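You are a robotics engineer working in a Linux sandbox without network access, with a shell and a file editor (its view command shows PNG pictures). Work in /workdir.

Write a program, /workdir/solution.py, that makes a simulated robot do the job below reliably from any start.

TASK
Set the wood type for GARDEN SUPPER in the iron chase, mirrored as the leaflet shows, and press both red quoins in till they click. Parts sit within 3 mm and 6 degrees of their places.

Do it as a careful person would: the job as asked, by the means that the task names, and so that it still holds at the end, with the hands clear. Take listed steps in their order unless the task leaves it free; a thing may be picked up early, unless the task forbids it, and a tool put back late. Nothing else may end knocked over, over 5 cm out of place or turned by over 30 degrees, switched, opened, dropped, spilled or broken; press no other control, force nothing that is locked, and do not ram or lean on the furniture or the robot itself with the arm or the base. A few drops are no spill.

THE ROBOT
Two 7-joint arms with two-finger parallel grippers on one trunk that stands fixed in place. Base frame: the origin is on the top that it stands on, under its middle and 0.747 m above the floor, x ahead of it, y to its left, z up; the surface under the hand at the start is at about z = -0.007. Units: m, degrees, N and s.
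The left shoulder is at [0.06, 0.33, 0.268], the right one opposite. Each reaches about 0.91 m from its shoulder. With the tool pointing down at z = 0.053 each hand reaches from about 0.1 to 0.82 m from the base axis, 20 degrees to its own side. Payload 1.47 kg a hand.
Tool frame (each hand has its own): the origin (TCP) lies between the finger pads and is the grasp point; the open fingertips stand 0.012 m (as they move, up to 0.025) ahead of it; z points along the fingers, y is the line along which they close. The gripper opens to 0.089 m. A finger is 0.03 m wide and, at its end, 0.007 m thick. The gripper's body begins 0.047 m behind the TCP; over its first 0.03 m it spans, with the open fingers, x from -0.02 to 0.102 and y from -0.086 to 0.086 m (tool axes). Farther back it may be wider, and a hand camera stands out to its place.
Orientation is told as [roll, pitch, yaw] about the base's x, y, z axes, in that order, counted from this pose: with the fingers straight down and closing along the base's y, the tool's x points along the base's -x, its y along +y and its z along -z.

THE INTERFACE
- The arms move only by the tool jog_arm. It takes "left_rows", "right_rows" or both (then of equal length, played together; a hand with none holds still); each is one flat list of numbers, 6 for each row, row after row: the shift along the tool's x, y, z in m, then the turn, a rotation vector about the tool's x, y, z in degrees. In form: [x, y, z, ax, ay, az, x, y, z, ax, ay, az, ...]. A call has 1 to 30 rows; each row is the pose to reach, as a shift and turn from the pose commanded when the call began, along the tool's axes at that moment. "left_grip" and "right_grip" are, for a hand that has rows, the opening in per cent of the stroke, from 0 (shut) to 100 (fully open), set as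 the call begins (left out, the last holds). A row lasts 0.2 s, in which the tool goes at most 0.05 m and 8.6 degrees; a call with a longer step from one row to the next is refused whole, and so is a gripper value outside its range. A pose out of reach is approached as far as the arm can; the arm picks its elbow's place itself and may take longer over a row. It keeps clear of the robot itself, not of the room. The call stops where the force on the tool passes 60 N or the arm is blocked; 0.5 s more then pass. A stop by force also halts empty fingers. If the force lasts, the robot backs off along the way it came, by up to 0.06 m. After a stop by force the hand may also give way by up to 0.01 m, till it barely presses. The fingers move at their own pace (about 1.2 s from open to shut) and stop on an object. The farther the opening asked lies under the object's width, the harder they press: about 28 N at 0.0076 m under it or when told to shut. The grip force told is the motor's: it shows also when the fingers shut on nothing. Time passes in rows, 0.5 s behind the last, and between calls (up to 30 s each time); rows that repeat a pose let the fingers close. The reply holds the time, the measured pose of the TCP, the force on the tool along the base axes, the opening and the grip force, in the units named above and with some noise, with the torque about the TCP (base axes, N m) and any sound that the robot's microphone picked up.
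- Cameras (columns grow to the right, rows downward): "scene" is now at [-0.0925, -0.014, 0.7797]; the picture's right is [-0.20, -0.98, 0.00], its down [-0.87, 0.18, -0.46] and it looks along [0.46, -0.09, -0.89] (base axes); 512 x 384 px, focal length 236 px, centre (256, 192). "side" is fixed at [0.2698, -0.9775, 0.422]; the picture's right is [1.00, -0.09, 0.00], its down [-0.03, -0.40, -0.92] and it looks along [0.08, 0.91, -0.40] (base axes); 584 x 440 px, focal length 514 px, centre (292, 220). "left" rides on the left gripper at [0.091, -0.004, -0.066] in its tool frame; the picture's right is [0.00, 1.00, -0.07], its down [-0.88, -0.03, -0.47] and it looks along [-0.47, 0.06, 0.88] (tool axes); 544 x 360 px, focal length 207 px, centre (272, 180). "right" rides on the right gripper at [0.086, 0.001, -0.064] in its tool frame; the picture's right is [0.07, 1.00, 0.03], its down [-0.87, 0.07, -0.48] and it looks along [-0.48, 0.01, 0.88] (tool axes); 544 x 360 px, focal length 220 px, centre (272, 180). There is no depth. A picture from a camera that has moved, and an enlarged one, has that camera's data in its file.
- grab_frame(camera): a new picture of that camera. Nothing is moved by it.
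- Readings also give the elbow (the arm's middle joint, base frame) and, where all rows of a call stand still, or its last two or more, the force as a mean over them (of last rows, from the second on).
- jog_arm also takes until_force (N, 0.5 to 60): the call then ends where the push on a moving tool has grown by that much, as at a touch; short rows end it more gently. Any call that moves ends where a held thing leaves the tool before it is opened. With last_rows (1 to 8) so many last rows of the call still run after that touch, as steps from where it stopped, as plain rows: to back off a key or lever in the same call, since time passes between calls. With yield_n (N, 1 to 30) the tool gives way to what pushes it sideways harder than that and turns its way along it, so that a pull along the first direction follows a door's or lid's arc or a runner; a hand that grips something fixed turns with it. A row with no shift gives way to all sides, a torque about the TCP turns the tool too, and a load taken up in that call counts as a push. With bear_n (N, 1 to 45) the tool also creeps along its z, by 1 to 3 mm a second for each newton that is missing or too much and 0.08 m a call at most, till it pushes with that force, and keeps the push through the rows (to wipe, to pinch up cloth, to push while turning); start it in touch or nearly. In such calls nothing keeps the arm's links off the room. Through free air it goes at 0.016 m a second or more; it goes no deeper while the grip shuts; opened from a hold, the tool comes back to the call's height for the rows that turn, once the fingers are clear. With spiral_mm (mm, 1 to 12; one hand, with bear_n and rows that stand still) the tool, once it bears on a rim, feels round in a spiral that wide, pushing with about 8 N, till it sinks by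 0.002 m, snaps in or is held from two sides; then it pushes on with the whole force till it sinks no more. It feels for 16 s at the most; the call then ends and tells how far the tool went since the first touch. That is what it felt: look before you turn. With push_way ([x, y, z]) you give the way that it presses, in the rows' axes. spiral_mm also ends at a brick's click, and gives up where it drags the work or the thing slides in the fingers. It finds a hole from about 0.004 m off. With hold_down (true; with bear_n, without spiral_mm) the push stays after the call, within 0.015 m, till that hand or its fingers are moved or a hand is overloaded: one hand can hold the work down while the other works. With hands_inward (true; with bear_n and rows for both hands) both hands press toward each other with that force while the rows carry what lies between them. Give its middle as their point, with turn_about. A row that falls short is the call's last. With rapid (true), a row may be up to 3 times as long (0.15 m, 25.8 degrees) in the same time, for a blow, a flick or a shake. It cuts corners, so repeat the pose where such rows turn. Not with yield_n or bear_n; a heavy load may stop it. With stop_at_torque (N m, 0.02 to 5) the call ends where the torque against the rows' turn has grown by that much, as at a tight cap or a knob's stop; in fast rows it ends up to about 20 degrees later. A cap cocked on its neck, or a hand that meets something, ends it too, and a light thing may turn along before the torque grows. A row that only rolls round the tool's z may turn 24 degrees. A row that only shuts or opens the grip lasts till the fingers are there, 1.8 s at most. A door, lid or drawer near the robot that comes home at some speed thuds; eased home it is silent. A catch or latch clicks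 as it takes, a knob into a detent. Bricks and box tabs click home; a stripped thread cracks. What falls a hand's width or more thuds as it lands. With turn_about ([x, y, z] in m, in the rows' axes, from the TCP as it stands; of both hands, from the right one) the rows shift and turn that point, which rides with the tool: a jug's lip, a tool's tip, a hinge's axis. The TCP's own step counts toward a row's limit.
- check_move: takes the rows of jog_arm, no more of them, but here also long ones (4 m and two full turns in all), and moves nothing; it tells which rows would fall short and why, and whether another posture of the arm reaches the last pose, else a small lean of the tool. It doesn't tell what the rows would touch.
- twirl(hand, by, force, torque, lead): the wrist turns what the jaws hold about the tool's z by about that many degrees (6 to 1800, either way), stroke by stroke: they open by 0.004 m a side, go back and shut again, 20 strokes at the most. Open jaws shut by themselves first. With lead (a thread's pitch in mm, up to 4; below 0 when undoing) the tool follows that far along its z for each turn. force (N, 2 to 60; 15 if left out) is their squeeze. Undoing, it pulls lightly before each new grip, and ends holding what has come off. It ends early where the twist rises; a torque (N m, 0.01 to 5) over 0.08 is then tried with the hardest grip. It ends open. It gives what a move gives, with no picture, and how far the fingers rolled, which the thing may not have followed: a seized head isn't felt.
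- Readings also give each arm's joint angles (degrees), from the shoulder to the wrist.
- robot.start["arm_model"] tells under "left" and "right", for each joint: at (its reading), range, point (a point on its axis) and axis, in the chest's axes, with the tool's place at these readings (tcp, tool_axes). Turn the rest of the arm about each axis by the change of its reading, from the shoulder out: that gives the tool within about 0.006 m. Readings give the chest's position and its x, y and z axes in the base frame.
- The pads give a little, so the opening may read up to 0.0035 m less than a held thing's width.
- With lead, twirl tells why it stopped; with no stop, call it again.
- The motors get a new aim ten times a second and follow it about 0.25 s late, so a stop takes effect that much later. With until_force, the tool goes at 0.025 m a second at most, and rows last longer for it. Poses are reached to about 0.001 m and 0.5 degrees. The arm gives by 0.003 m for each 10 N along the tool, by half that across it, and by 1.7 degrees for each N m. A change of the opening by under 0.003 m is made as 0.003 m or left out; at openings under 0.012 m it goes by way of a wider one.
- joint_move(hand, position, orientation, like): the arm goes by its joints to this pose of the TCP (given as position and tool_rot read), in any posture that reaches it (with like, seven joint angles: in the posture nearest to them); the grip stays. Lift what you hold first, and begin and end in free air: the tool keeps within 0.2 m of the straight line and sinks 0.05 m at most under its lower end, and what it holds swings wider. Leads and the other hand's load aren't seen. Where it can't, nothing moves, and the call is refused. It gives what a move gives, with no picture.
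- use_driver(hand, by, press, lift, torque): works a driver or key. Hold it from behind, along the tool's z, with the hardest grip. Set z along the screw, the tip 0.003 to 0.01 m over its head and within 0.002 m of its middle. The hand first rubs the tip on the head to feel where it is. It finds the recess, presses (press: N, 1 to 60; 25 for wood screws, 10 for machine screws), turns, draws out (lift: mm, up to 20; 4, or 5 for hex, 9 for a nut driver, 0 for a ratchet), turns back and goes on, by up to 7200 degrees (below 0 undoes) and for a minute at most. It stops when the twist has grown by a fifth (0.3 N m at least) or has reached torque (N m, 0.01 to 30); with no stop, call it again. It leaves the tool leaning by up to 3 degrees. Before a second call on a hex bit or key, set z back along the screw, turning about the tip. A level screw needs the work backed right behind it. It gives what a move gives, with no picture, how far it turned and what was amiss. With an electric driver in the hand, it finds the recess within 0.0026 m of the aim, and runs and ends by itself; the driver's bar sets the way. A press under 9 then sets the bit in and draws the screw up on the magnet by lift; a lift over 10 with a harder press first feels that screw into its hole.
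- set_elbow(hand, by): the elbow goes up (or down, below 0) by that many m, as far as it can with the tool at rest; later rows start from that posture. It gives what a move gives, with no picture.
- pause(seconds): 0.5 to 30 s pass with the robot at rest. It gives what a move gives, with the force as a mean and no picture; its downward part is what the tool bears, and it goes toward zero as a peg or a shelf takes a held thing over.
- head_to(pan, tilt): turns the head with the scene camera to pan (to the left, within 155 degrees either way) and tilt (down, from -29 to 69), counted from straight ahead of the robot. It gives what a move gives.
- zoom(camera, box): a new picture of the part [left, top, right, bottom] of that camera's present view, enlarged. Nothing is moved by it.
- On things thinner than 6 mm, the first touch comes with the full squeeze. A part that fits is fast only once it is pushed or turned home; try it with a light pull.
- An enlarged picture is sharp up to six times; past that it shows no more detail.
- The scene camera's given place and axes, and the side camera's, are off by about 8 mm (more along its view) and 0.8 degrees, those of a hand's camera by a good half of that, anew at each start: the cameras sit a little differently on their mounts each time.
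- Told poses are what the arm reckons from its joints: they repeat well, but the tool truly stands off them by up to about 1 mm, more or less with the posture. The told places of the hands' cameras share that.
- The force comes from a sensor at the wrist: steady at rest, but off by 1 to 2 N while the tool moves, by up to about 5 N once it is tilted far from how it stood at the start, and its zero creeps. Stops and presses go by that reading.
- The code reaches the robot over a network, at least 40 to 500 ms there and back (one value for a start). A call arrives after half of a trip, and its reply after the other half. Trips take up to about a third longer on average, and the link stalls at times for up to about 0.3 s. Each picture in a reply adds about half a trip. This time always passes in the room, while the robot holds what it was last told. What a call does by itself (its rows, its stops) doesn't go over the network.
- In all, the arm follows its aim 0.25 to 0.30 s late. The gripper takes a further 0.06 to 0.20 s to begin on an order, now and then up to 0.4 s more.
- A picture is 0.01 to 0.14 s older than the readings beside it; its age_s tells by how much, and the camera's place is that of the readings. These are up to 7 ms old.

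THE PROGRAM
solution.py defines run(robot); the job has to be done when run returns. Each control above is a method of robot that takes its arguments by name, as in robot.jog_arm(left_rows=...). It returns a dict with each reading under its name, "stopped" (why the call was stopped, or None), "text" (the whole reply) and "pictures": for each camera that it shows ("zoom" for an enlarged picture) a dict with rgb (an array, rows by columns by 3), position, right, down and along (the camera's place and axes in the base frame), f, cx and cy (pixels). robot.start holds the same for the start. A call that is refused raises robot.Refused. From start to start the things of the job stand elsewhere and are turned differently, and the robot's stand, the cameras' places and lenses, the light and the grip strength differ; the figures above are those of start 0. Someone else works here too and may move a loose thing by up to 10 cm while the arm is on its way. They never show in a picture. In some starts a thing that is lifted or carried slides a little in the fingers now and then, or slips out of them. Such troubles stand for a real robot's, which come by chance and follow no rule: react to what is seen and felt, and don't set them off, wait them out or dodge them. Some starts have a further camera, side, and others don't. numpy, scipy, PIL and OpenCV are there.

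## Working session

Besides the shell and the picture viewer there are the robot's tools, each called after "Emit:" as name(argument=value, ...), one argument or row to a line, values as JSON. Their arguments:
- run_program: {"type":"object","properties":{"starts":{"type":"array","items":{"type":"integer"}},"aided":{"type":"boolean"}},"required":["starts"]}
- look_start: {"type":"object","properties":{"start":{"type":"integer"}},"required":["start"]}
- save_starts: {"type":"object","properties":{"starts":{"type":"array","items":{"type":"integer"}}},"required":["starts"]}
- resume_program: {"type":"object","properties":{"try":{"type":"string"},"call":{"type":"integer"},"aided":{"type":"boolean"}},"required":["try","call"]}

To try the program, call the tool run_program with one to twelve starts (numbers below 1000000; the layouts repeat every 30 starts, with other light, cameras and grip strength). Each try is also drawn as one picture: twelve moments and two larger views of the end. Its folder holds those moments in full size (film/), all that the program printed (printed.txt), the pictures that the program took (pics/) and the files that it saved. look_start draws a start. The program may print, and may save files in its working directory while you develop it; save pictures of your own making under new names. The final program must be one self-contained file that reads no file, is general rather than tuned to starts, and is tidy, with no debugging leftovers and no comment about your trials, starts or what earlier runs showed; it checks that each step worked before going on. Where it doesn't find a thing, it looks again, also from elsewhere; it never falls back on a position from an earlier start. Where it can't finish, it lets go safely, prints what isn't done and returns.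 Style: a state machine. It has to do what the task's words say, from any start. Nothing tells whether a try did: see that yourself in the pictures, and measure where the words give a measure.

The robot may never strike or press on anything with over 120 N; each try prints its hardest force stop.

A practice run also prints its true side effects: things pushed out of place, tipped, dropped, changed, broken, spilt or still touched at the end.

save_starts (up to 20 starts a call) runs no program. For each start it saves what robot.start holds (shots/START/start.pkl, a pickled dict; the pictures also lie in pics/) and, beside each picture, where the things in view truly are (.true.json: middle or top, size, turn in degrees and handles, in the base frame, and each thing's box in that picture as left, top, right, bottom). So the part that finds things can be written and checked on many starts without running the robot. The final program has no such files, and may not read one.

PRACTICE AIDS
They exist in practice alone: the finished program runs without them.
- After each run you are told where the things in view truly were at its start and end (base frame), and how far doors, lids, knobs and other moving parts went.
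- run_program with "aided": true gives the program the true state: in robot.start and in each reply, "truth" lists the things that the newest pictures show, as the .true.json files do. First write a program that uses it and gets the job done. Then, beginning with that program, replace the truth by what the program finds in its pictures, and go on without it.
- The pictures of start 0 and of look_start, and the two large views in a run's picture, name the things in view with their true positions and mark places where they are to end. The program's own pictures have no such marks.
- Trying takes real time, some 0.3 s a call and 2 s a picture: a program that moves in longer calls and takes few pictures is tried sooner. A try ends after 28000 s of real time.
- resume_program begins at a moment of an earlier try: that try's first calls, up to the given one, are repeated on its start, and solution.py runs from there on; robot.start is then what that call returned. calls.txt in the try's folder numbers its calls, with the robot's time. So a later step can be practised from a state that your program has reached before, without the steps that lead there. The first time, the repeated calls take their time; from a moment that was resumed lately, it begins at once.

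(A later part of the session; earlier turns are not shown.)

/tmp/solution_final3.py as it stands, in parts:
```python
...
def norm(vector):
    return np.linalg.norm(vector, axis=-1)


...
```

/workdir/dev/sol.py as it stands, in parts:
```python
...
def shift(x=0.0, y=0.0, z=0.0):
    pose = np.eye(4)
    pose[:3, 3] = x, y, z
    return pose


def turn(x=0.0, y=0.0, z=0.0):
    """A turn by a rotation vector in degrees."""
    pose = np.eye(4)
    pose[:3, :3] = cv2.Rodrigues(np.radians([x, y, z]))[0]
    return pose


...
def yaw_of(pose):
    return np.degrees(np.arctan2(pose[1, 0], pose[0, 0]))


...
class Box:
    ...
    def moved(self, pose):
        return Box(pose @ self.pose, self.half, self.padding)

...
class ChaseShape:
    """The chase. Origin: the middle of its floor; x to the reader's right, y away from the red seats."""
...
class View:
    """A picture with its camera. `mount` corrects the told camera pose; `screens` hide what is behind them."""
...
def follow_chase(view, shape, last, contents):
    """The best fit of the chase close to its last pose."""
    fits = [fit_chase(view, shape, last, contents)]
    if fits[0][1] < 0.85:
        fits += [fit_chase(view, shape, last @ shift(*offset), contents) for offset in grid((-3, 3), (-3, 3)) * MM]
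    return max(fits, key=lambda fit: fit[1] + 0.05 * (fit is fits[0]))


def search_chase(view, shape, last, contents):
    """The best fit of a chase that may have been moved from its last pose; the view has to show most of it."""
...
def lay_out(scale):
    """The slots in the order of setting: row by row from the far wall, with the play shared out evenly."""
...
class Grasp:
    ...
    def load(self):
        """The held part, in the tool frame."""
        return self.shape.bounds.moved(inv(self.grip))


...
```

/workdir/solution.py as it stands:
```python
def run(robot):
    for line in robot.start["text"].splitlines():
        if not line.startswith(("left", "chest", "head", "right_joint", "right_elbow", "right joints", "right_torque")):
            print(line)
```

```bash
cd /workdir && sed -n 76,172p src/c_view.py && sed -n 245,298p src/c_view.py && cat > dev/presstest.py <<'EOF'
import numpy as np
from scipy.spatial.transform import Rotation as R
DOWN = np.diag([-1., 1, -1])
def run(robot):
    r = dict(robot.start); hand = HAND
    S = dict(p=np.array(r[hand + '_position']), m=R.from_euler('xyz', r[hand + '_tool_rot'], degrees=True).as_matrix() @ DOWN)
    M = R.from_euler('xyz', [0, 0, YAW], degrees=True).as_matrix() @ DOWN
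    def go(tag, p, step=.02, grip=None, **k):
        p = np.array(p); n = int(np.linalg.norm(p - S['p']) / step) + 1
        d = S['m'].T @ (p - S['p']); a = R.from_matrix(S['m'].T @ M).as_rotvec(degrees=True)
        rows = [float(v) for i in range(1, n + 1) for v in (*d * i / n, *a * i / n)]
        if grip is not None: k[hand + '_grip'] = grip / .0887 * 100
        q = robot.jog_arm(**{hand + '_rows': rows}, **k); r.update(q)
        S['m'] = M; S['p'] = np.array([*p[:2], q[hand + '_position'][2]]) if q['stopped'] else p
        heard = [l for l in q['text'].splitlines() if l.startswith('heard')]
        print(tag, 'aim %.1f' % (p[2] * 1e3), np.round(np.array(q[hand + '_position']) * 1e3, 1), q[hand + '_ft_force'], q[hand + '_gripper_width'], q[hand + '_grasp_force'], heard, (q['stopped'] or '')[:70])
        return heard
    x, y = XY
    go('over', (x, y, .075), grip=.018); go('wait', S['p'], grip=.018)
    go('touch', (x, y, .046), step=.001, until_force=2.5)
    for i in range(13):
        h = go('press', S['p'] - (0, 0, .002), step=.0011)
        if h or r[hand + '_ft_force'][2] > 48: break
    go('more', S['p'] - (0, 0, .0005 * max(0, 45 - r[hand + '_ft_force'][2])), step=.0011)
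    go('up', (x, y, .075), step=.01); go('open', S['p'], grip=.064)
    go('down', (x, y, .040), step=.005, until_force=4); go('shut', S['p'], grip=.04)
    z = S['p'][2]
    for i in range(4): go('pull', S['p'] + (0, 0, .002), step=.0011)
    go('back', (x, y, z), step=.002)
    go('tug', S['p'] + (0, 0, .008), step=.001, until_force=2.5)
    go('back', (x, y, z), step=.002); go('open', S['p'], grip=.064); go('up', (x, y, .09))
HAND, YAW, XY = 'right', 7.7, (.2584, .0316)
EOF
cp dev/presstest.py solution.py
```

```text
        return self.sample(self.project(apply(plane, np.stack([x, y, 0 * x], axis=-1) * step)))


class Edges:
    """The picture's edges that lie nearest to the outline of a shape, searched within `reach` pixels."""

    def __init__(self, view, shape, pose, reach, screens=()):
        points, tangents, tones, lines = shape.outline(apply(inv(pose), view.eye), reach > 4)
        seen = view.shows(apply(pose, points), screens)
        self.points, self.tangents, self.tones, self.lines = points[seen], tangents[seen], tones[seen], lines[seen]
        pixels = view.project(apply(pose, self.points))
        along = unit(view.project(apply(pose, self.points + self.tangents * 1e-4)) - pixels)
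        self.normals = along[:, ::-1] * [1, -1]
        self.offsets, self.found = np.zeros(len(pixels)), np.zeros(len(pixels), bool)
        if len(pixels):
            self._search(view, pixels, along, reach)
        self.pixels = pixels + self.normals * self.offsets[:, None]

    def _search(self, view, pixels, along, reach):
        steps = np.arange(-np.ceil(2 * reach) - 2, np.ceil(2 * reach) + 3) / 2
        across = pixels[:, None] + steps[None, :, None] * self.normals[:, None]
        profile = np.mean([view.sample(across + k * along[:, None]) for k in (-1.5, 0, 1.5)], axis=0)
        profile = np.dstack([profile, -60 * woodness(profile, 0.8), -60 * woodness(profile, 0.4),
                             100 * redness(profile)])
        slope = profile[:, 2:] - profile[:, :-2]
        pooled, count = slope.copy(), np.ones(len(slope))
        for k in (-2, -1, 1, 2):
            same = np.roll(self.lines, k) == self.lines
            pooled += np.roll(slope, k, axis=0) * same[:, None, None]
            count += same
        strength = np.choose(self.tones[:, None], [norm(pooled[..., :3]), *np.moveaxis(pooled[..., 3:], -1, 0)])
        strength = strength / count[:, None]
        before, here, after = strength[:, :-2], strength[:, 1:-1], strength[:, 2:]
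        merit = ((here >= before) & (here > after)) * here * np.exp(-(steps[2:-2] / reach) ** 2 * 1.5)
        best = np.arange(len(merit)), merit.argmax(axis=1)
        bend = before[best] - 2 * here[best] + after[best] - 1e-6
        self.offsets = steps[2:-2][best[1]] + np.clip((before[best] - after[best]) / bend, -1, 1) / 4
        self.found = (merit[best] > 0) & (here[best] > 1.0 + 2.0 / np.sqrt(count))

    def hits(self, within=0.9):
        return self.found & (abs(self.offsets) < within)


def fit_edges(views, shape, pose, reach, loose, screens=()):
    """Moves a shape onto the edges in the views, from up to `reach` metres off.

    `loose` tells how far each unknown may be off: x, y, z (mm) and turns about them (degrees), then,
    if given, the size (per cent) and the camera's mount (mm, degrees), which is set in the views.
    Returns the pose, which includes any change of size, and the share of the outline found there.
    """
    spread = np.zeros(13)
    spread[:len(loose)] = loose
    spread *= [MM] * 3 + [np.pi / 180] * 3 + [0.01] + [MM] * 3 + [np.pi / 180] * 3
    gone = np.zeros(13)
    for part in (1, 1, 0.7, 0.5, 0.3, 0.15, 0, 0):
        reaches = [max(2.0, part * reach / view.pixel_size(pose[:3, 3])) for view in views]
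        edges = [Edges(view, shape, pose, r, screens) for view, r in zip(views, reaches)]
        for _ in range(3):
            matrix, pull = np.eye(13), -gone
            for view, edge, r in zip(views, edges, reaches):
                slopes, misses = _edge_equations(view, edge, pose)
                slopes = slopes * spread
                weights = edge.found / (1 + (misses / (0.25 * r)) ** 2) / (0.5 * r) ** 2
                matrix = matrix + slopes.T @ (slopes * weights[:, None])
                pull = pull - slopes.T @ (misses * weights)
            step = np.linalg.solve(matrix, pull)
            gone = gone + step
            step = step * spread
            grow = np.diag([1 + step[6]] * 3 + [1])
            pose = placed(turn(*np.degrees(step[3:6])) @ pose @ grow, pose[:3, 3] + step[:3])
            for view in views:
                view.mount = view.mount @ shift(*step[7:10]) @ turn(*np.degrees(step[10:]))
    hits = np.concatenate([Edges(view, shape, pose, 2.5, screens).hits() for view in views])
    return pose, hits.sum() / max(len(hits), 30)


def _edge_equations(view, edge, pose):
    camera = view.pose
    points = apply(pose, edge.points)
    local = apply(inv(camera), points)
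    misses = ((view.project(points) - edge.pixels) * edge.normals).sum(axis=1)
    depth = -(edge.normals * local[:, :2]).sum(axis=1, keepdims=True) / local[:, 2:]
    by_local = np.hstack([edge.normals, depth]) * view.focal / local[:, 2:]
    by_point = by_local @ camera[:3, :3].T
    arms = points - pose[:3, 3]
    return np.hstack([by_point, np.cross(arms, by_point), (arms * by_point).sum(axis=1, keepdims=True),
                      -by_local, -np.cross(local, by_local)]), misses


def outline_match(views, shape, pose, screens=()):
    """The share of a shape's edges that the pictures show; a short edge counts as much as a long one."""
    shares = []
    for view in views:
        edges = Edges(view, shape, pose, 2.5, screens)
        hits = edges.hits(max(1.0, 0.35 * MM / view.pixel_size(pose[:3, 3])))
        shares += [hits[edges.lines == line].mean() for line in set(edges.lines) if (edges.lines == line).sum() > 2]
    return sum(shares) / max(len(shares), 4 * len(views))

# ---------------------------------------------------------------- finding the chase and the leaflet

def find_chase(view, shape, z, contents=()):
    """The chase's pose from its two red seats and its walls, or None."""
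    seats = [p for p, length, _ in red_patches(view, z, 2e-4, 14e-4) if 0.03 < length < 0.065]
    best, best_share = None, 0.55
    for one, other in itertools.permutations(seats, 2):
        way = other[:3, 3] - one[:3, 3]
        if not 0.055 < norm(way) < 0.085 or min(abs(unit(way) @ p[:3, 0]) for p in (one, other)) < 0.96:
            continue
        middle = (one[:3, 3] + other[:3, 3]) / 2
        for factor in (2 * SEAT[0] * shape.scale / norm(way), 1.0):
            guess = shift(*view.eye + (middle - view.eye) * factor) @ turn(z=np.degrees(np.arctan2(way[1], way[0])))
            guess = guess @ shift(y=-SEAT[1] * shape.scale)
            pose, _ = fit_edges([view], shape, guess, 12 * MM, (30, 30, 30, 0.2, 0.2, 5))
            screens = [box.moved(pose) for box in contents]
            pose, share = fit_edges([view], shape, pose, 2 * MM, (10, 10, 10, 1, 1, 2), screens)
            if share > best_share:
                best, best_share = pose, share
        if best_share > 0.85:
            break
    return best


def fit_chase(view, shape, guess, contents):
    """The chase, moved onto the edges; and the share found of its edges along x or along y, whichever is less."""
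    screens = [box.grown(1.5 * MM).moved(guess) for box in contents]
    pose, _ = fit_edges([view], shape, guess, 2.5 * MM, (2, 2, 0.3, 0, 0, 1), screens)
    edges = Edges(view, shape, pose, 2.5, screens)
    hits = edges.hits(max(0.9, 0.45 * MM / view.pixel_size(pose[:3, 3])))
    return pose, min(hits[along].sum() / max(along.sum(), 20) for along in abs(edges.tangents[:, :2].T) > 0.5)


def follow_chase(view, shape, last, contents):
    """The best fit of the chase close to its last pose."""
    fits = [fit_chase(view, shape, last, contents)]
    if fits[0][1] < 0.85:
        fits += [fit_chase(view, shape, last @ shift(*offset), contents) for offset in grid((-3, 3), (-3, 3)) * MM]
    return max(fits, key=lambda fit: fit[1] + 0.05 * (fit is fits[0]))


def search_chase(view, shape, last, contents):
    """The best fit of a chase that may have been moved from its last pose; the view has to show most of it."""
    poses = [last @ turn(z=yaw) for yaw in range(-24, 25, 3)]
    offsets = grid(*[np.arange(-0.11, 0.11, 3 * MM)] * 2, [0])
    scores = sum(sweep([view], [Box(pose, (*half, shape.height)) for pose in poses], offsets, 2 * MM)
                 for half in (shape.inner, shape.outer))
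    fits = [fit_chase(view, shape, shift(*offset) @ poses[number], contents)
            for number, offset in best_places(scores, offsets, 16, 5 * MM)]
    return max(follow_chase(view, shape, last, contents), *fits,
               key=lambda fit: fit[1] + 0.1 * (apart(fit[0], last) < 5 * MM))
```

Emit:
resume_program(
  try="043_start163",
  call=745,
)

```text
start 163: the program ran to its end; ended at 1515 s after 28 calls; force stops 0; side effects: none; picture: runs/052_start163/film.png
truly, at the start (base frame, m): iron chase middle [0.323, 0.002, 0.003], turned -83.0 degrees; letter g block middle [0.489, 0.029, 0.005], turned 159.0 degrees; letter a block middle [0.389, 0.142, 0.009], turned -73.0 degrees; letter r block middle [0.221, 0.247, 0.012], turned -61.0 degrees; letter d block middle [0.468, -0.082, 0.005], turned 109.0 degrees; letter e block middle [0.169, -0.305, 0.005], turned -100.0 degrees; letter n block middle [0.375, 0.25, 0.012], turned 66.0 degrees; spacing strip middle [0.36, -0.211, 0.006], turned 88.0 degrees; leaf block middle [0.47, 0.144, 0.01], turned 109.0 degrees; daisy block middle [0.1, -0.241, 0.005], turned -30.0 degrees; leaf block middle [0.232, 0.148, 0.005], turned 68.0 degrees; spacing strip middle [0.431, -0.273, 0.006], turned -131.0 degrees; letter s block middle [0.496, -0.168, 0.012], turned -36.0 degrees; letter u block middle [0.369, 0.411, 0.012], turned 65.0 degrees; letter p block middle [0.378, 0.344, 0.012], turned 149.0 degrees; letter p block middle [0.163, 0.246, 0.005], turned -17.0 degrees
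truly, at the end (base frame, m): iron chase middle [0.331, 0.011, 0.003], turned -84.0 degrees; letter g block middle [0.392, -0.039, 0.014], turned -84.0 degrees; letter a block middle [0.389, -0.015, 0.014], turned -84.0 degrees; letter r block middle [0.387, 0.008, 0.014], turned -84.0 degrees; letter d block middle [0.384, 0.031, 0.014], turned -84.0 degrees; letter e block middle [0.305, 0.046, 0.014], turned -84.0 degrees; letter n block middle [0.379, 0.074, 0.014], turned -84.0 degrees; spacing strip middle [0.364, 0.014, 0.009], turned -84.0 degrees; leaf block middle [0.352, -0.028, 0.014], turned 96.0 degrees; daisy block middle [0.348, 0.014, 0.014], turned 96.0 degrees; leaf block middle [0.343, 0.055, 0.014], turned -84.0 degrees; spacing strip middle [0.331, 0.011, 0.009], turned 96.0 degrees; letter s block middle [0.316, -0.05, 0.014], turned -84.0 degrees; letter u block middle [0.313, -0.025, 0.014], turned -84.0 degrees; letter p block middle [0.308, 0.024, 0.014], turned -84.0 degrees; letter p block middle [0.31, 0.0, 0.014], turned -84.0 degrees
over aim 75.0 [257.9  31.1  75.5] [0.3, -0.1, -0.3] 0.018 0.0 [] 
wait aim 75.0 [258.   31.   75.5] [0.4, -0.2, -0.2] 0.018 0.1 [] 
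touch aim 46.0 [258.6  31.2  49.9] [0.4, -0.4, 0.2] 0.018 0.1 [] stopped in row 29 (right hand): the force on the tool changed by as mu
press aim 47.9 [258.7  31.7  49.8] [-0.8, -1.4, 4.5] 0.018 0.1 [] 
press aim 45.9 [258.7  31.9  49.5] [-1.6, -3.6, 9.4] 0.0183 1.0 [] 
press aim 43.9 [258.7  32.   49.4] [-2.6, -3.8, 13.3] 0.0188 2.1 [] 
press aim 41.9 [258.9  32.4  49.3] [-3.3, -5.4, 17.8] 0.0188 1.5 [] 
press aim 39.9 [259.5  34.8  48.6] [-2.0, -2.5, 18.0] 0.0188 1.6 [] 
press aim 37.9 [259.4  34.7  47.2] [-2.8, -3.8, 21.2] 0.0284 6.2 [] 
press aim 35.9 [259.8  35.1  48.5] [-4.3, -5.9, 28.0] 0.0212 3.3 [] 
press aim 33.9 [259.6  35.6  48.9] [-4.9, -6.5, 31.5] 0.0157 1.8 [] 
press aim 31.9 [259.9  36.5  48.5] [-5.6, -6.6, 34.4] 0.0157 1.0 [] 
press aim 29.9 [260.4  37.4  48.5] [0.6, -0.2, -0.1] 0.0139 0.0 [] stopped in row 2 (right hand): the held thing left the tool; the comma
press aim 46.5 [260.4  37.8  48.6] [-2.4, -1.9, 5.6] 0.0183 0.3 ['heard: snap'] 
more aim 26.8 [264.8  44.2  48.3] [-3.8, -7.6, 42.8] 0.0148 2.6 [] 
up aim 75.0 [260.4  37.3  74.8] [0.2, -0.1, -0.3] 0.018 0.0 [] 
open aim 75.0 [260.5  37.3  74.7] [0.3, -0.1, -0.4] 0.0641 0.0 [] 
down aim 40.0 [260.7  37.7  39.3] [0.2, -0.1, -0.1] 0.0641 0.0 [] 
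shut aim 40.0 [260.4  39.7  40.9] [-1.9, 2.8, 1.5] 0.0496 23.9 [] 
pull aim 42.0 [260.5  39.5  40.9] [-1.0, 3.1, -1.5] 0.0496 22.6 [] 
pull aim 44.0 [260.5  37.7  41.2] [-0.2, 2.4, -5.3] 0.0496 23.3 [] 
pull aim 46.0 [260.8  36.9  40.9] [-0.7, 0.8, -10.7] 0.0493 23.2 [] 
pull aim 48.0 [261.   36.6  43.1] [1.2, -0.2, -13.3] 0.0493 23.3 [] 
back aim 40.0 [261.1  38.5  41.2] [-2.3, -2.3, 1.0] 0.0493 23.2 [] 
tug aim 48.0 [261.1  38.5  41.2] [-0.8, -1.6, -0.9] 0.0493 23.9 [] stopped in row 3 (right hand): the force on the tool changed by as muc
back aim 40.0 [261.1  38.3  41.2] [-0.9, 1.4, 1.5] 0.0493 24.2 [] 
open aim 40.0 [261.4  37.1  40.2] [0.2, -0.2, -0.2] 0.0644 0.0 [] 
up aim 90.0 [261.3  37.1  90.9] [0.4, -0.1, -0.4] 0.0644 0.1 []
```

```bash
cd /workdir && python3 - <<'EOF'
s = open('dev/presstest.py').read()
head = s[:s.index("    x, y = XY")]
body = '''    def bear(n, rows=8, **k):
        q = robot.jog_arm(**{hand + '_rows': [0.] * 6 * rows}, bear_n=n, **k); r.update(q)
        print('bear', n, q['clock'], np.round(np.array(q[hand + '_position']) * 1e3, 1), q[hand + '_tool_rot'], q[hand + '_ft_force'], q[hand + '_gripper_width'], q[hand + '_grasp_force'], q['stopped'], [l for l in q['text'].splitlines() if not l.startswith(('left', 'right_', 'right j', 'chest', 'head', 'clock'))])
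        S['p'] = np.array(q[hand + '_position']); S['m'] = R.from_euler('xyz', q[hand + '_tool_rot'], degrees=True).as_matrix() @ DOWN
    x, y = XY
    q = robot.joint_move(hand=hand, position=[x, y, .085], orientation=[0, 0, YAW]); S['p'] = np.array([x, y, .085]); S['m'] = M
    go('wait', S['p'], grip=.002); go('over', (x, y, .062))
    go('touch', (x, y, .045), step=.001, until_force=2.5)
    for n in (15, 25, 35, 45): bear(n, yield_n=1.5)
    go('up', S['p'] + (0, 0, .03), step=.01); go('open', S['p'], grip=.0887)
HAND, YAW, XY = 'right', -82.3, (.2564, .0314)
'''
open('solution.py', 'w').write(head + body)
EOF
```

```text
(no output)
```

Emit:
resume_program(
  try="043_start163",
  call=745,
)

```text
start 163: the program ran to its end; ended at 1491 s after 10 calls; force stops 0; side effects: the hand isn't clear of forme r11; picture: runs/053_start163/film.png
truly, at the start (base frame, m): iron chase middle [0.323, 0.002, 0.003], turned -83.0 degrees; letter g block middle [0.489, 0.029, 0.005], turned 159.0 degrees; letter a block middle [0.389, 0.142, 0.009], turned -73.0 degrees; letter r block middle [0.221, 0.247, 0.012], turned -61.0 degrees; letter d block middle [0.468, -0.082, 0.005], turned 109.0 degrees; letter e block middle [0.169, -0.305, 0.005], turned -100.0 degrees; letter n block middle [0.375, 0.25, 0.012], turned 66.0 degrees; spacing strip middle [0.36, -0.211, 0.006], turned 88.0 degrees; leaf block middle [0.47, 0.144, 0.01], turned 109.0 degrees; daisy block middle [0.1, -0.241, 0.005], turned -30.0 degrees; leaf block middle [0.232, 0.148, 0.005], turned 68.0 degrees; spacing strip middle [0.431, -0.273, 0.006], turned -131.0 degrees; letter s block middle [0.496, -0.168, 0.012], turned -36.0 degrees; letter u block middle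 [0.369, 0.411, 0.012], turned 65.0 degrees; letter p block middle [0.378, 0.344, 0.012], turned 149.0 degrees; letter p block middle [0.163, 0.246, 0.005], turned -17.0 degrees
truly, at the end (base frame, m): iron chase middle [0.32, -0.003, 0.003], turned -81.0 degrees; letter g block middle [0.383, -0.05, 0.014], turned -81.0 degrees; letter a block middle [0.379, -0.026, 0.014], turned -81.0 degrees; letter r block middle [0.376, -0.003, 0.014], turned -81.0 degrees; letter d block middle [0.372, 0.02, 0.014], turned -81.0 degrees; letter e block middle [0.292, 0.03, 0.014], turned -81.0 degrees; letter n block middle [0.365, 0.062, 0.014], turned -81.0 degrees; spacing strip middle [0.353, 0.001, 0.009], turned -81.0 degrees; leaf block middle [0.343, -0.041, 0.014], turned 99.0 degrees; daisy block middle [0.336, 0.0, 0.014], turned 99.0 degrees; leaf block middle [0.33, 0.042, 0.014], turned -81.0 degrees; spacing strip middle [0.32, -0.003, 0.009], turned 99.0 degrees; letter s block middle [0.307, -0.065, 0.014], turned -81.0 degrees; letter u block middle [0.303, -0.04, 0.014], turned -81.0 degrees; letter p block middle [0.296, 0.009, 0.014], turned -81.0 degrees; letter p block middle [0.3, -0.015, 0.014], turned -81.0 degrees
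wait aim 85.0 [256.5  31.3  85.1] [0.5, -0.3, -0.3] 0.002 0.0 [] 
over aim 62.0 [256.4  31.5  62. ] [0.3, -0.3, -0.3] 0.002 0.1 [] 
touch aim 45.0 [256.5  31.6  49.3] [0.4, -0.2, -0.1] 0.002 0.1 [] stopped in row 16 (right hand): the force on the tool changed by as mu
bear 15 1480.8 [257.   34.   48.6] [0.1, 0.2, -82.3] [-0.1, -0.4, 14.0] 0.0 22.3 None []
bear 25 1483.0 [256.9  34.2  48.4] [0.2, 0.1, -82.3] [0.4, -0.7, 24.6] 0.0 21.9 None []
bear 35 1485.3 [256.7  34.2  48.3] [0.5, 0.0, -82.3] [-0.8, -1.1, 35.2] 0.0 21.9 None []
bear 45 1487.6 [256.5  34.   47.3] [0.5, 0.0, -82.3] [0.4, -0.7, 44.0] 0.0 22.3 None ['heard: snap']
up aim 77.3 [250.   22.1  52. ] [0.3, -0.1, -0.3] 0.002 0.0 [] stopped in row 4 (right hand): the held thing left the tool; the comma
open aim 52.0 [250.1  22.2  51.9] [0.4, -0.1, -0.3] 0.0887 0.1 []
```

```bash
cd /workdir && python3 - <<'EOF'
s = open('solution.py').read()
s = s.replace("""    for n in (15, 25, 35, 45): bear(n, yield_n=1.5)
""", """    for n in (25, 45): bear(n, yield_n=1)
    go('more', S['p'] - (0, 0, .004), step=.001)
    bear(20, yield_n=1); bear(1, yield_n=1)
""")
open('solution.py', 'w').write(s)
EOF
```

```text
(no output)
```

Emit:
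resume_program(
  try="043_start163",
  call=745,
)

```text
start 163: the program ran to its end; ended at 1492 s after 11 calls; force stops 0; side effects: none; picture: runs/054_start163/film.png
truly, at the start (base frame, m): iron chase middle [0.323, 0.002, 0.003], turned -83.0 degrees; letter g block middle [0.489, 0.029, 0.005], turned 159.0 degrees; letter a block middle [0.389, 0.142, 0.009], turned -73.0 degrees; letter r block middle [0.221, 0.247, 0.012], turned -61.0 degrees; letter d block middle [0.468, -0.082, 0.005], turned 109.0 degrees; letter e block middle [0.169, -0.305, 0.005], turned -100.0 degrees; letter n block middle [0.375, 0.25, 0.012], turned 66.0 degrees; spacing strip middle [0.36, -0.211, 0.006], turned 88.0 degrees; leaf block middle [0.47, 0.144, 0.01], turned 109.0 degrees; daisy block middle [0.1, -0.241, 0.005], turned -30.0 degrees; leaf block middle [0.232, 0.148, 0.005], turned 68.0 degrees; spacing strip middle [0.431, -0.273, 0.006], turned -131.0 degrees; letter s block middle [0.496, -0.168, 0.012], turned -36.0 degrees; letter u block middle [0.369, 0.411, 0.012], turned 65.0 degrees; letter p block middle [0.378, 0.344, 0.012], turned 149.0 degrees; letter p block middle [0.163, 0.246, 0.005], turned -17.0 degrees
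truly, at the end (base frame, m): iron chase middle [0.322, 0.001, 0.003], turned -82.0 degrees; letter g block middle [0.385, -0.047, 0.014], turned -82.0 degrees; letter a block middle [0.381, -0.023, 0.014], turned -82.0 degrees; letter r block middle [0.378, 0.0, 0.014], turned -82.0 degrees; letter d block middle [0.375, 0.023, 0.014], turned -82.0 degrees; letter e block middle [0.295, 0.035, 0.014], turned -82.0 degrees; letter n block middle [0.369, 0.066, 0.014], turned -82.0 degrees; spacing strip middle [0.355, 0.005, 0.009], turned -82.0 degrees; leaf block middle [0.345, -0.037, 0.014], turned 98.0 degrees; daisy block middle [0.339, 0.004, 0.014], turned 98.0 degrees; leaf block middle [0.333, 0.046, 0.014], turned -82.0 degrees; spacing strip middle [0.322, 0.001, 0.009], turned 98.0 degrees; letter s block middle [0.309, -0.06, 0.014], turned -82.0 degrees; letter u block middle [0.305, -0.035, 0.014], turned -82.0 degrees; letter p block middle [0.298, 0.013, 0.014], turned -82.0 degrees; letter p block middle [0.302, -0.011, 0.014], turned -82.0 degrees
wait aim 85.0 [256.   31.3  85.1] [0.3, -0.4, -0.3] 0.002 0.0 [] 
over aim 62.0 [255.9  31.5  62.3] [0.3, -0.3, -0.2] 0.002 0.1 [] 
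touch aim 45.0 [256.7  31.8  49.3] [0.3, -0.3, -0.1] 0.002 0.1 [] stopped in row 16 (right hand): the force on the tool changed by as mu
bear 25 1480.9 [258.2  35.8  48.4] [0.2, 0.1, -82.4] [-1.1, -0.8, 25.2] 0.0 22.3 None []
bear 45 1483.2 [257.6  35.5  47.4] [0.4, 0.0, -82.5] [-0.3, -1.4, 46.0] 0.0 21.7 None ['heard: snap']
more aim 43.4 [257.7  35.6  47.4] [-2.5, -5.9, 55.9] 0.0 21.9 [] 
bear 20 1487.1 [255.1  29.6  47.4] [-0.6, -0.1, -82.3] [1.3, 1.7, 19.7] 0.0 22.4 None []
bear 1 1488.3 [253.2  26.6  48. ] [-0.9, -0.4, -82.3] [-0.6, -0.9, 1.5] 0.0017 0.0 stopped in row 3 (right hand): the held thing left the tool; the commanded pose is now the measured one ['stopped in row 3 (right hand): the held thing left the tool; the commanded pose is now the measured one']
up aim 78.0 [253.4  27.3  77.6] [0.4, -0.2, -0.2] 0.002 0.1 [] 
open aim 78.0 [253.5  27.4  77.6] [0.3, -0.1, -0.5] 0.0884 0.1 []
```

```bash
cd /workdir && cp /tmp/solution_final3.py solution.py; grep -h -o "HIGH [0-9.]*" runs/03[4-9]_*/printed.txt runs/04[0-2]_*/printed.txt | awk '{b=int($2*20)/20; c[b]++} END{for(k in c) print k, c[k]}' | sort -n | tr '\n' ';'; echo; grep -h "chase .*share" runs/03[4-9]_*/printed.txt runs/04[0-2]_*/printed.txt | grep -v HIGH | awk '{b=int($NF*20)/20; c[b]++} END{for(k in c) print k, c[k]}' | sort -n | tr '\n' ';'; echo; cat runs/043_start163/pics/931_zoom.json | head -c 600; echo; sed -n 1,75p src/c_view.py; sed -n 1,135p src/f_room.py
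```

```text
0.7 1;0.75 2;0.8 5;0.85 9;0.9 16;0.95 73;1 28;
0.8 50;0.85 181;0.9 325;0.95 821;1 466;
{"position": [0.1458, -0.0099, 0.2668], "right": [-0.0673, 0.9978, 0.0066], "down": [0.8295, 0.0522, 0.5562], "along": [0.5546, 0.0429, -0.8311], "f": 287.5, "cx": 281.2, "cy": 254.3, "age_s": 0.036}


# ---------------------------------------------------------------- pictures and edge fitting

def redness(rgb):
    return (rgb[..., 0] - rgb[..., 1:].max(axis=-1)) / (rgb[..., 0] + 10)


def woodness(rgb, shade_proof=0.55):
    """High on bare wood and low on a glyph, also in shade and glare."""
    return np.log(rgb[..., 0] + 6) - shade_proof * np.log(rgb[..., 2] + 6)


class View:
    """A picture with its camera. `mount` corrects the told camera pose; `screens` hide what is behind them."""

    def __init__(self, picture, mount=None, screens=()):
        axes = np.stack([picture["right"], picture["down"], picture["along"]], axis=1)
        self.told = shift(*picture["position"])
        self.told[:3, :3] = Rotation.from_matrix(axes).as_matrix()
        self.mount = np.eye(4) if mount is None else mount
        self.screens = list(screens)
        self.focal = picture["f"]
        self.centre = np.array([picture["cx"], picture["cy"]]) - 0.5
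        self.rgb = cv2.GaussianBlur(np.asarray(picture["rgb"], np.float32), (0, 0), 0.8)
        self.size = np.array(self.rgb.shape[1::-1])

    @property
    def pose(self):
        return self.told @ self.mount

    @property
    def eye(self):
        return self.pose[:3, 3]

    def told_from(self, frame):
        """The same view, with all places told in that frame."""
        view = copy.copy(self)
        view.told, view.screens = inv(frame) @ self.told, [box.moved(inv(frame)) for box in self.screens]
        return view

    def project(self, points):
        local = apply(inv(self.pose), points)
        return self.centre + self.focal * local[..., :2] / np.maximum(local[..., 2:], 1e-3)

    def on_level(self, pixels, z):
        """Where the rays of these pixels meet the level z."""
        flat = (np.asarray(pixels, float) - self.centre) / self.focal
        rays = np.concatenate([flat, np.ones_like(flat[..., :1])], axis=-1) @ self.pose[:3, :3].T
        return self.eye + rays * (z - self.eye[2]) / np.minimum(rays[..., 2:], -0.05)

    def pixel_size(self, point):
        return apply(inv(self.pose), point)[2] / self.focal

    def frames(self, points, margin=3):
        pixels = self.project(points)
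        return ((pixels >= margin) & (pixels <= self.size - 1 - margin)).all(axis=-1)

    def shows(self, points, screens=()):
        seen = self.frames(points)
        for box in itertools.chain(self.screens, screens):
            seen &= ~box.hides(points, self.eye)
        return seen

    def sample(self, pixels):
        return cv2.remap(self.rgb, pixels.astype(np.float32), None, cv2.INTER_LINEAR,
                         borderMode=cv2.BORDER_REPLICATE)

    def colours(self, points):
        batches = np.array_split(self.project(points), len(points) // 30000 + 1)
        return np.concatenate([self.sample(pixels[None])[0] for pixels in batches])

    def flatten(self, plane, columns, rows, step):
        """The picture laid out on the x-y plane of a pose: x along the columns, y along the rows."""
        x, y = np.meshgrid(np.arange(columns) - (columns - 1) / 2, np.arange(rows) - (rows - 1) / 2)


# ---------------------------------------------------------------- the forme

ROWS = ("GARDEN"[::-1], ["strip"], ["leaf", "daisy", "leaf"], ["strip"], "SUPPER"[::-1], ["strip"], ["quoin"] * 2)


class Slot:
    """A part's place in the chase's frame. `filled` is the pose of the part that sits there."""

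    def __init__(self, shape, x, y, row, column):
        self.shape, self.kind = shape, shape.kind
        self.pose = shift(x, y, shape.half[2])
        self.row, self.column = row, column
        self.ends_row = column == len(ROWS[row]) - 1
        self.filled = None
        self.clicked = False
        self.attempts = 0

    def __str__(self):
        return f"{self.kind} (row {self.row + 1}, place {self.column + 1})"

    @property
    def lag(self):
        """How far the part is from its place along y; below zero toward the seats."""
        return (self.filled - self.pose)[1, 3]

    @property
    def rim(self):
        """Height of the wall or strip that the fingertips have to stay over."""
        beside_wall = self.row == 0 or self.kind == "strip"
        return (WALL_HEIGHT if beside_wall else SIZES["strip"][2] * MM) * self.shape.scale

    def takes(self, pose):
        """Whether a part at that pose in the chase is so near that closing up the rows brings it home."""
        if self.shape.reversible and pose[0, 0] < 0:
            pose = pose @ turn(z=180)
        x, y, z = (pose - self.pose)[:3, 3] / MM
        for_block = 3 if self.ends_row else 6, 7, 3
        beside, short, high = {"strip": (3, 25, 3), "quoin": (3, 3, 8)}.get(self.kind, for_block)
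        return -3 < x < beside and -short < y < 3 and abs(z) < high and abs(yaw_of(pose)) < 6 and pose[2, 2] > 0.985


def lay_out(scale):
    """The slots in the order of setting: row by row from the far wall, with the play shared out evenly."""
    rows = [[part_shape(kind, scale) for kind in row] for row in ROWS]
    width, y = INNER * scale
    y_gap = 2 * (y - sum(row[0].half[1] for row in rows)) / (len(rows) + 1)
    slots = []
    for number, row in enumerate(rows):
        x, x_gap = -width, 2 * (width - sum(shape.half[0] for shape in row)) / (len(row) + 1)
        y -= y_gap + 2 * row[0].half[1]
        for column, shape in enumerate(row):
            x += x_gap + 2 * shape.half[0]
            middle = x - shape.half[0], y + shape.half[1]
            if shape.kind == "quoin":
                middle = SEAT * (2 * column - 1, 1) * scale
            slots.append(Slot(shape, *middle, number, column))
    return slots


# ---------------------------------------------------------------- the work place

CARRY_HEIGHT = 0.05                     # of the lowest point of hand and load, over the table
DETOURS = (None, None, (0.28, -0.17, -0.13), (0.33, 0, -0.1))  # from the left shoulder
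CLEAR_WIDTH = 0.45                      # from the chase to where other things may stand on the left
ROOM_WIDTH = 0.68                       # from the chase to where a wall may be on the left
MOST_ASKEW = 8                          # degrees that the table and its walls may be turned against the robot
CLUTTER_HEIGHT = 0.07
MAST = Box.between((-0.06, 0, 0), (-0.04, 0, 0.8), 0.04)


class Bench:
    """What is known of the work place, and the ways through it."""

    def __init__(self, arms):
        self.arms = arms
        self.table = 0.0
        self.body = [MAST] + [Box.between(arm.shoulder * (1, 1, 0), arm.shoulder, 0.058) for arm in arms]
        self.fixtures = self.body
        self.clutter, self.bumps = [], []
        self.chase, self.chase_shape = None, ChaseShape(1.0)
        self.slots, self.loose = [], []
        self.at_work = list(arms)

    @property
    def scale(self):
        return self.chase_shape.scale

    def set_backdrop(self, leaflet):
        """Keeps the arms off the leaflet, if it was seen, off the walls and off what stands beside the work."""
        x, y = self.chase[:2, 3]
        yaw = np.clip(yaw_of(leaflet.pose), -MOST_ASKEW, MOST_ASKEW) if leaflet else MOST_ASKEW
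        left = ROOM_WALL.moved(shift(x, y) @ turn(z=90 + yaw) @ shift(ROOM_WIDTH))
        self.arms[0].walls[1:] = [left]
        if leaflet:
            top = apply(leaflet.pose, leaflet.half * (1, 0, 1))
            self.fixtures = self.body + [left, ROOM_WALL.moved(shift(*top[:2]) @ turn(z=yaw / 2)), leaflet]
        else:
            self.fixtures = self.body + [left, ROOM_WALL.moved(shift(x + 0.2) @ turn(y=LEAFLET_LEAN / 2))]
        self.clutter = [Box.between((x - 0.15, y + CLEAR_WIDTH, -1), (1.5, 1.5, self.table + CLUTTER_HEIGHT))]

    def covers(self, point):
        """Whether a point lies in the work area or just beside it."""
        x, y = point[:2] - self.chase[:2, 3]
        return abs(y) < CLEAR_WIDTH + 0.09 and x < 0.33 and point[0] > MAST.pose[0, 3] - 0.08

    def spots(self, start):
        """Points all over the work area, the nearest to that one first."""
        spots = grid((-0.19, -0.02, 0.15), np.arange(-3, 4) * 0.15) + self.chase[:2, 3]
        return sorted(spots, key=lambda spot: norm(spot - start[:2]))

    def strays(self):
        """The loose parts that lie in or on the chase."""
        inside = Box(self.chase, (*self.chase_shape.outer - 5 * MM, 1))
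        spots = grid(np.linspace(-1, 1, 9), (-1, 1), (-1, 1))
        return [part for part in self.loose
                if part.credible and inside.distance(apply(part.pose, spots * part.shape.half)).min() < 0]

    def has_room_for(self, part):
        """Whether a sighting can be that of a loose part: in the work area, on the table and inside nothing else."""
        solids = self.forme() + self.fixtures + [self.chase_shape.plate.grown(3 * MM).moved(self.chase)]
        return (part.box.corners()[:, 2].min() > self.table - 0.012 and self.covers(part.pose[:3, 3])
                and all(box.distance(part.pose[:3, 3]) > 0 for box in solids))

    def filled(self):
        return [slot for slot in self.slots if slot.filled is not None]

    def front_row(self):
        """The filled slots of the newest row."""
        filled = self.filled()
        return [slot for slot in filled if slot.row == filled[-1].row]

    def room_left(self):
        """How far the newest row could slide from its place toward the near wall."""
```

```bash
cd /workdir && cat > dev/t_lost.py <<'EOF'
import sys, json, cv2, numpy as np
sys.path.insert(0, '/workdir/dev')
from sol import *
shape = ChaseShape(1.0); slots = lay_out(1.0)
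contents = [s.shape.bounds.moved(s.pose) for s in slots[:-2]]
last = shift(.327, .013, .003) @ turn(z=-84)
for i in (783, 872, 874, 928, 931, 936, 938, 943, 945, 952, 959, 966, 973, 980, 987, 994, 1001, 1009):
    pic = json.load(open(f'runs/043_start163/pics/{i}_zoom.json')); pic['rgb'] = cv2.imread(f'runs/043_start163/pics/{i}_zoom.png')[:, :, ::-1]
    v = View(pic)
    p, s = follow_chase(v, shape, last, contents); q, t = search_chase(v, shape, last, contents)
    print(i, 'follow %.2f' % s, 'search %.2f' % t, (q[:3, 3] * 1e3).round(), round(yaw_of(q)))
EOF
python3 dev/t_lost.py
```

```text
783 follow 0.27 search 1.00 [322.   5.   1.] -82
872 follow 0.31 search 0.56 [240.  -9.   3.] -90
874 follow 0.41 search 0.56 [257. -25.   4.] -90
928 follow 0.24 search 0.55 [235.  45.   4.] -92
931 follow 0.36 search 0.52 [226. 108.   3.] -92
936 follow 0.18 search 0.94 [265. -22.   3.] -92
938 follow 0.29 search 0.48 [224.  49.   3.] -92
943 follow 0.16 search 0.98 [267.   3.   3.] -92
945 follow 0.39 search 0.55 [226. 109.   3.] -92
952 follow 0.33 search 0.56 [226. 109.   3.] -92
959 follow 0.35 search 0.50 [226. 109.   3.] -92
966 follow 0.34 search 0.56 [224.  49.   3.] -92
973 follow 0.40 search 0.40 [326.  12.   3.] -84
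980 follow 0.33 search 0.47 [272. 100.   3.] -93
987 follow 0.36 search 0.52 [224.  49.   3.] -92
994 follow 0.38 search 0.50 [272. 106.   3.] -93
1001 follow 0.30 search 0.50 [226. 110.   3.] -92
1009 follow 0.35 search 0.52 [226. 109.   3.] -92
```

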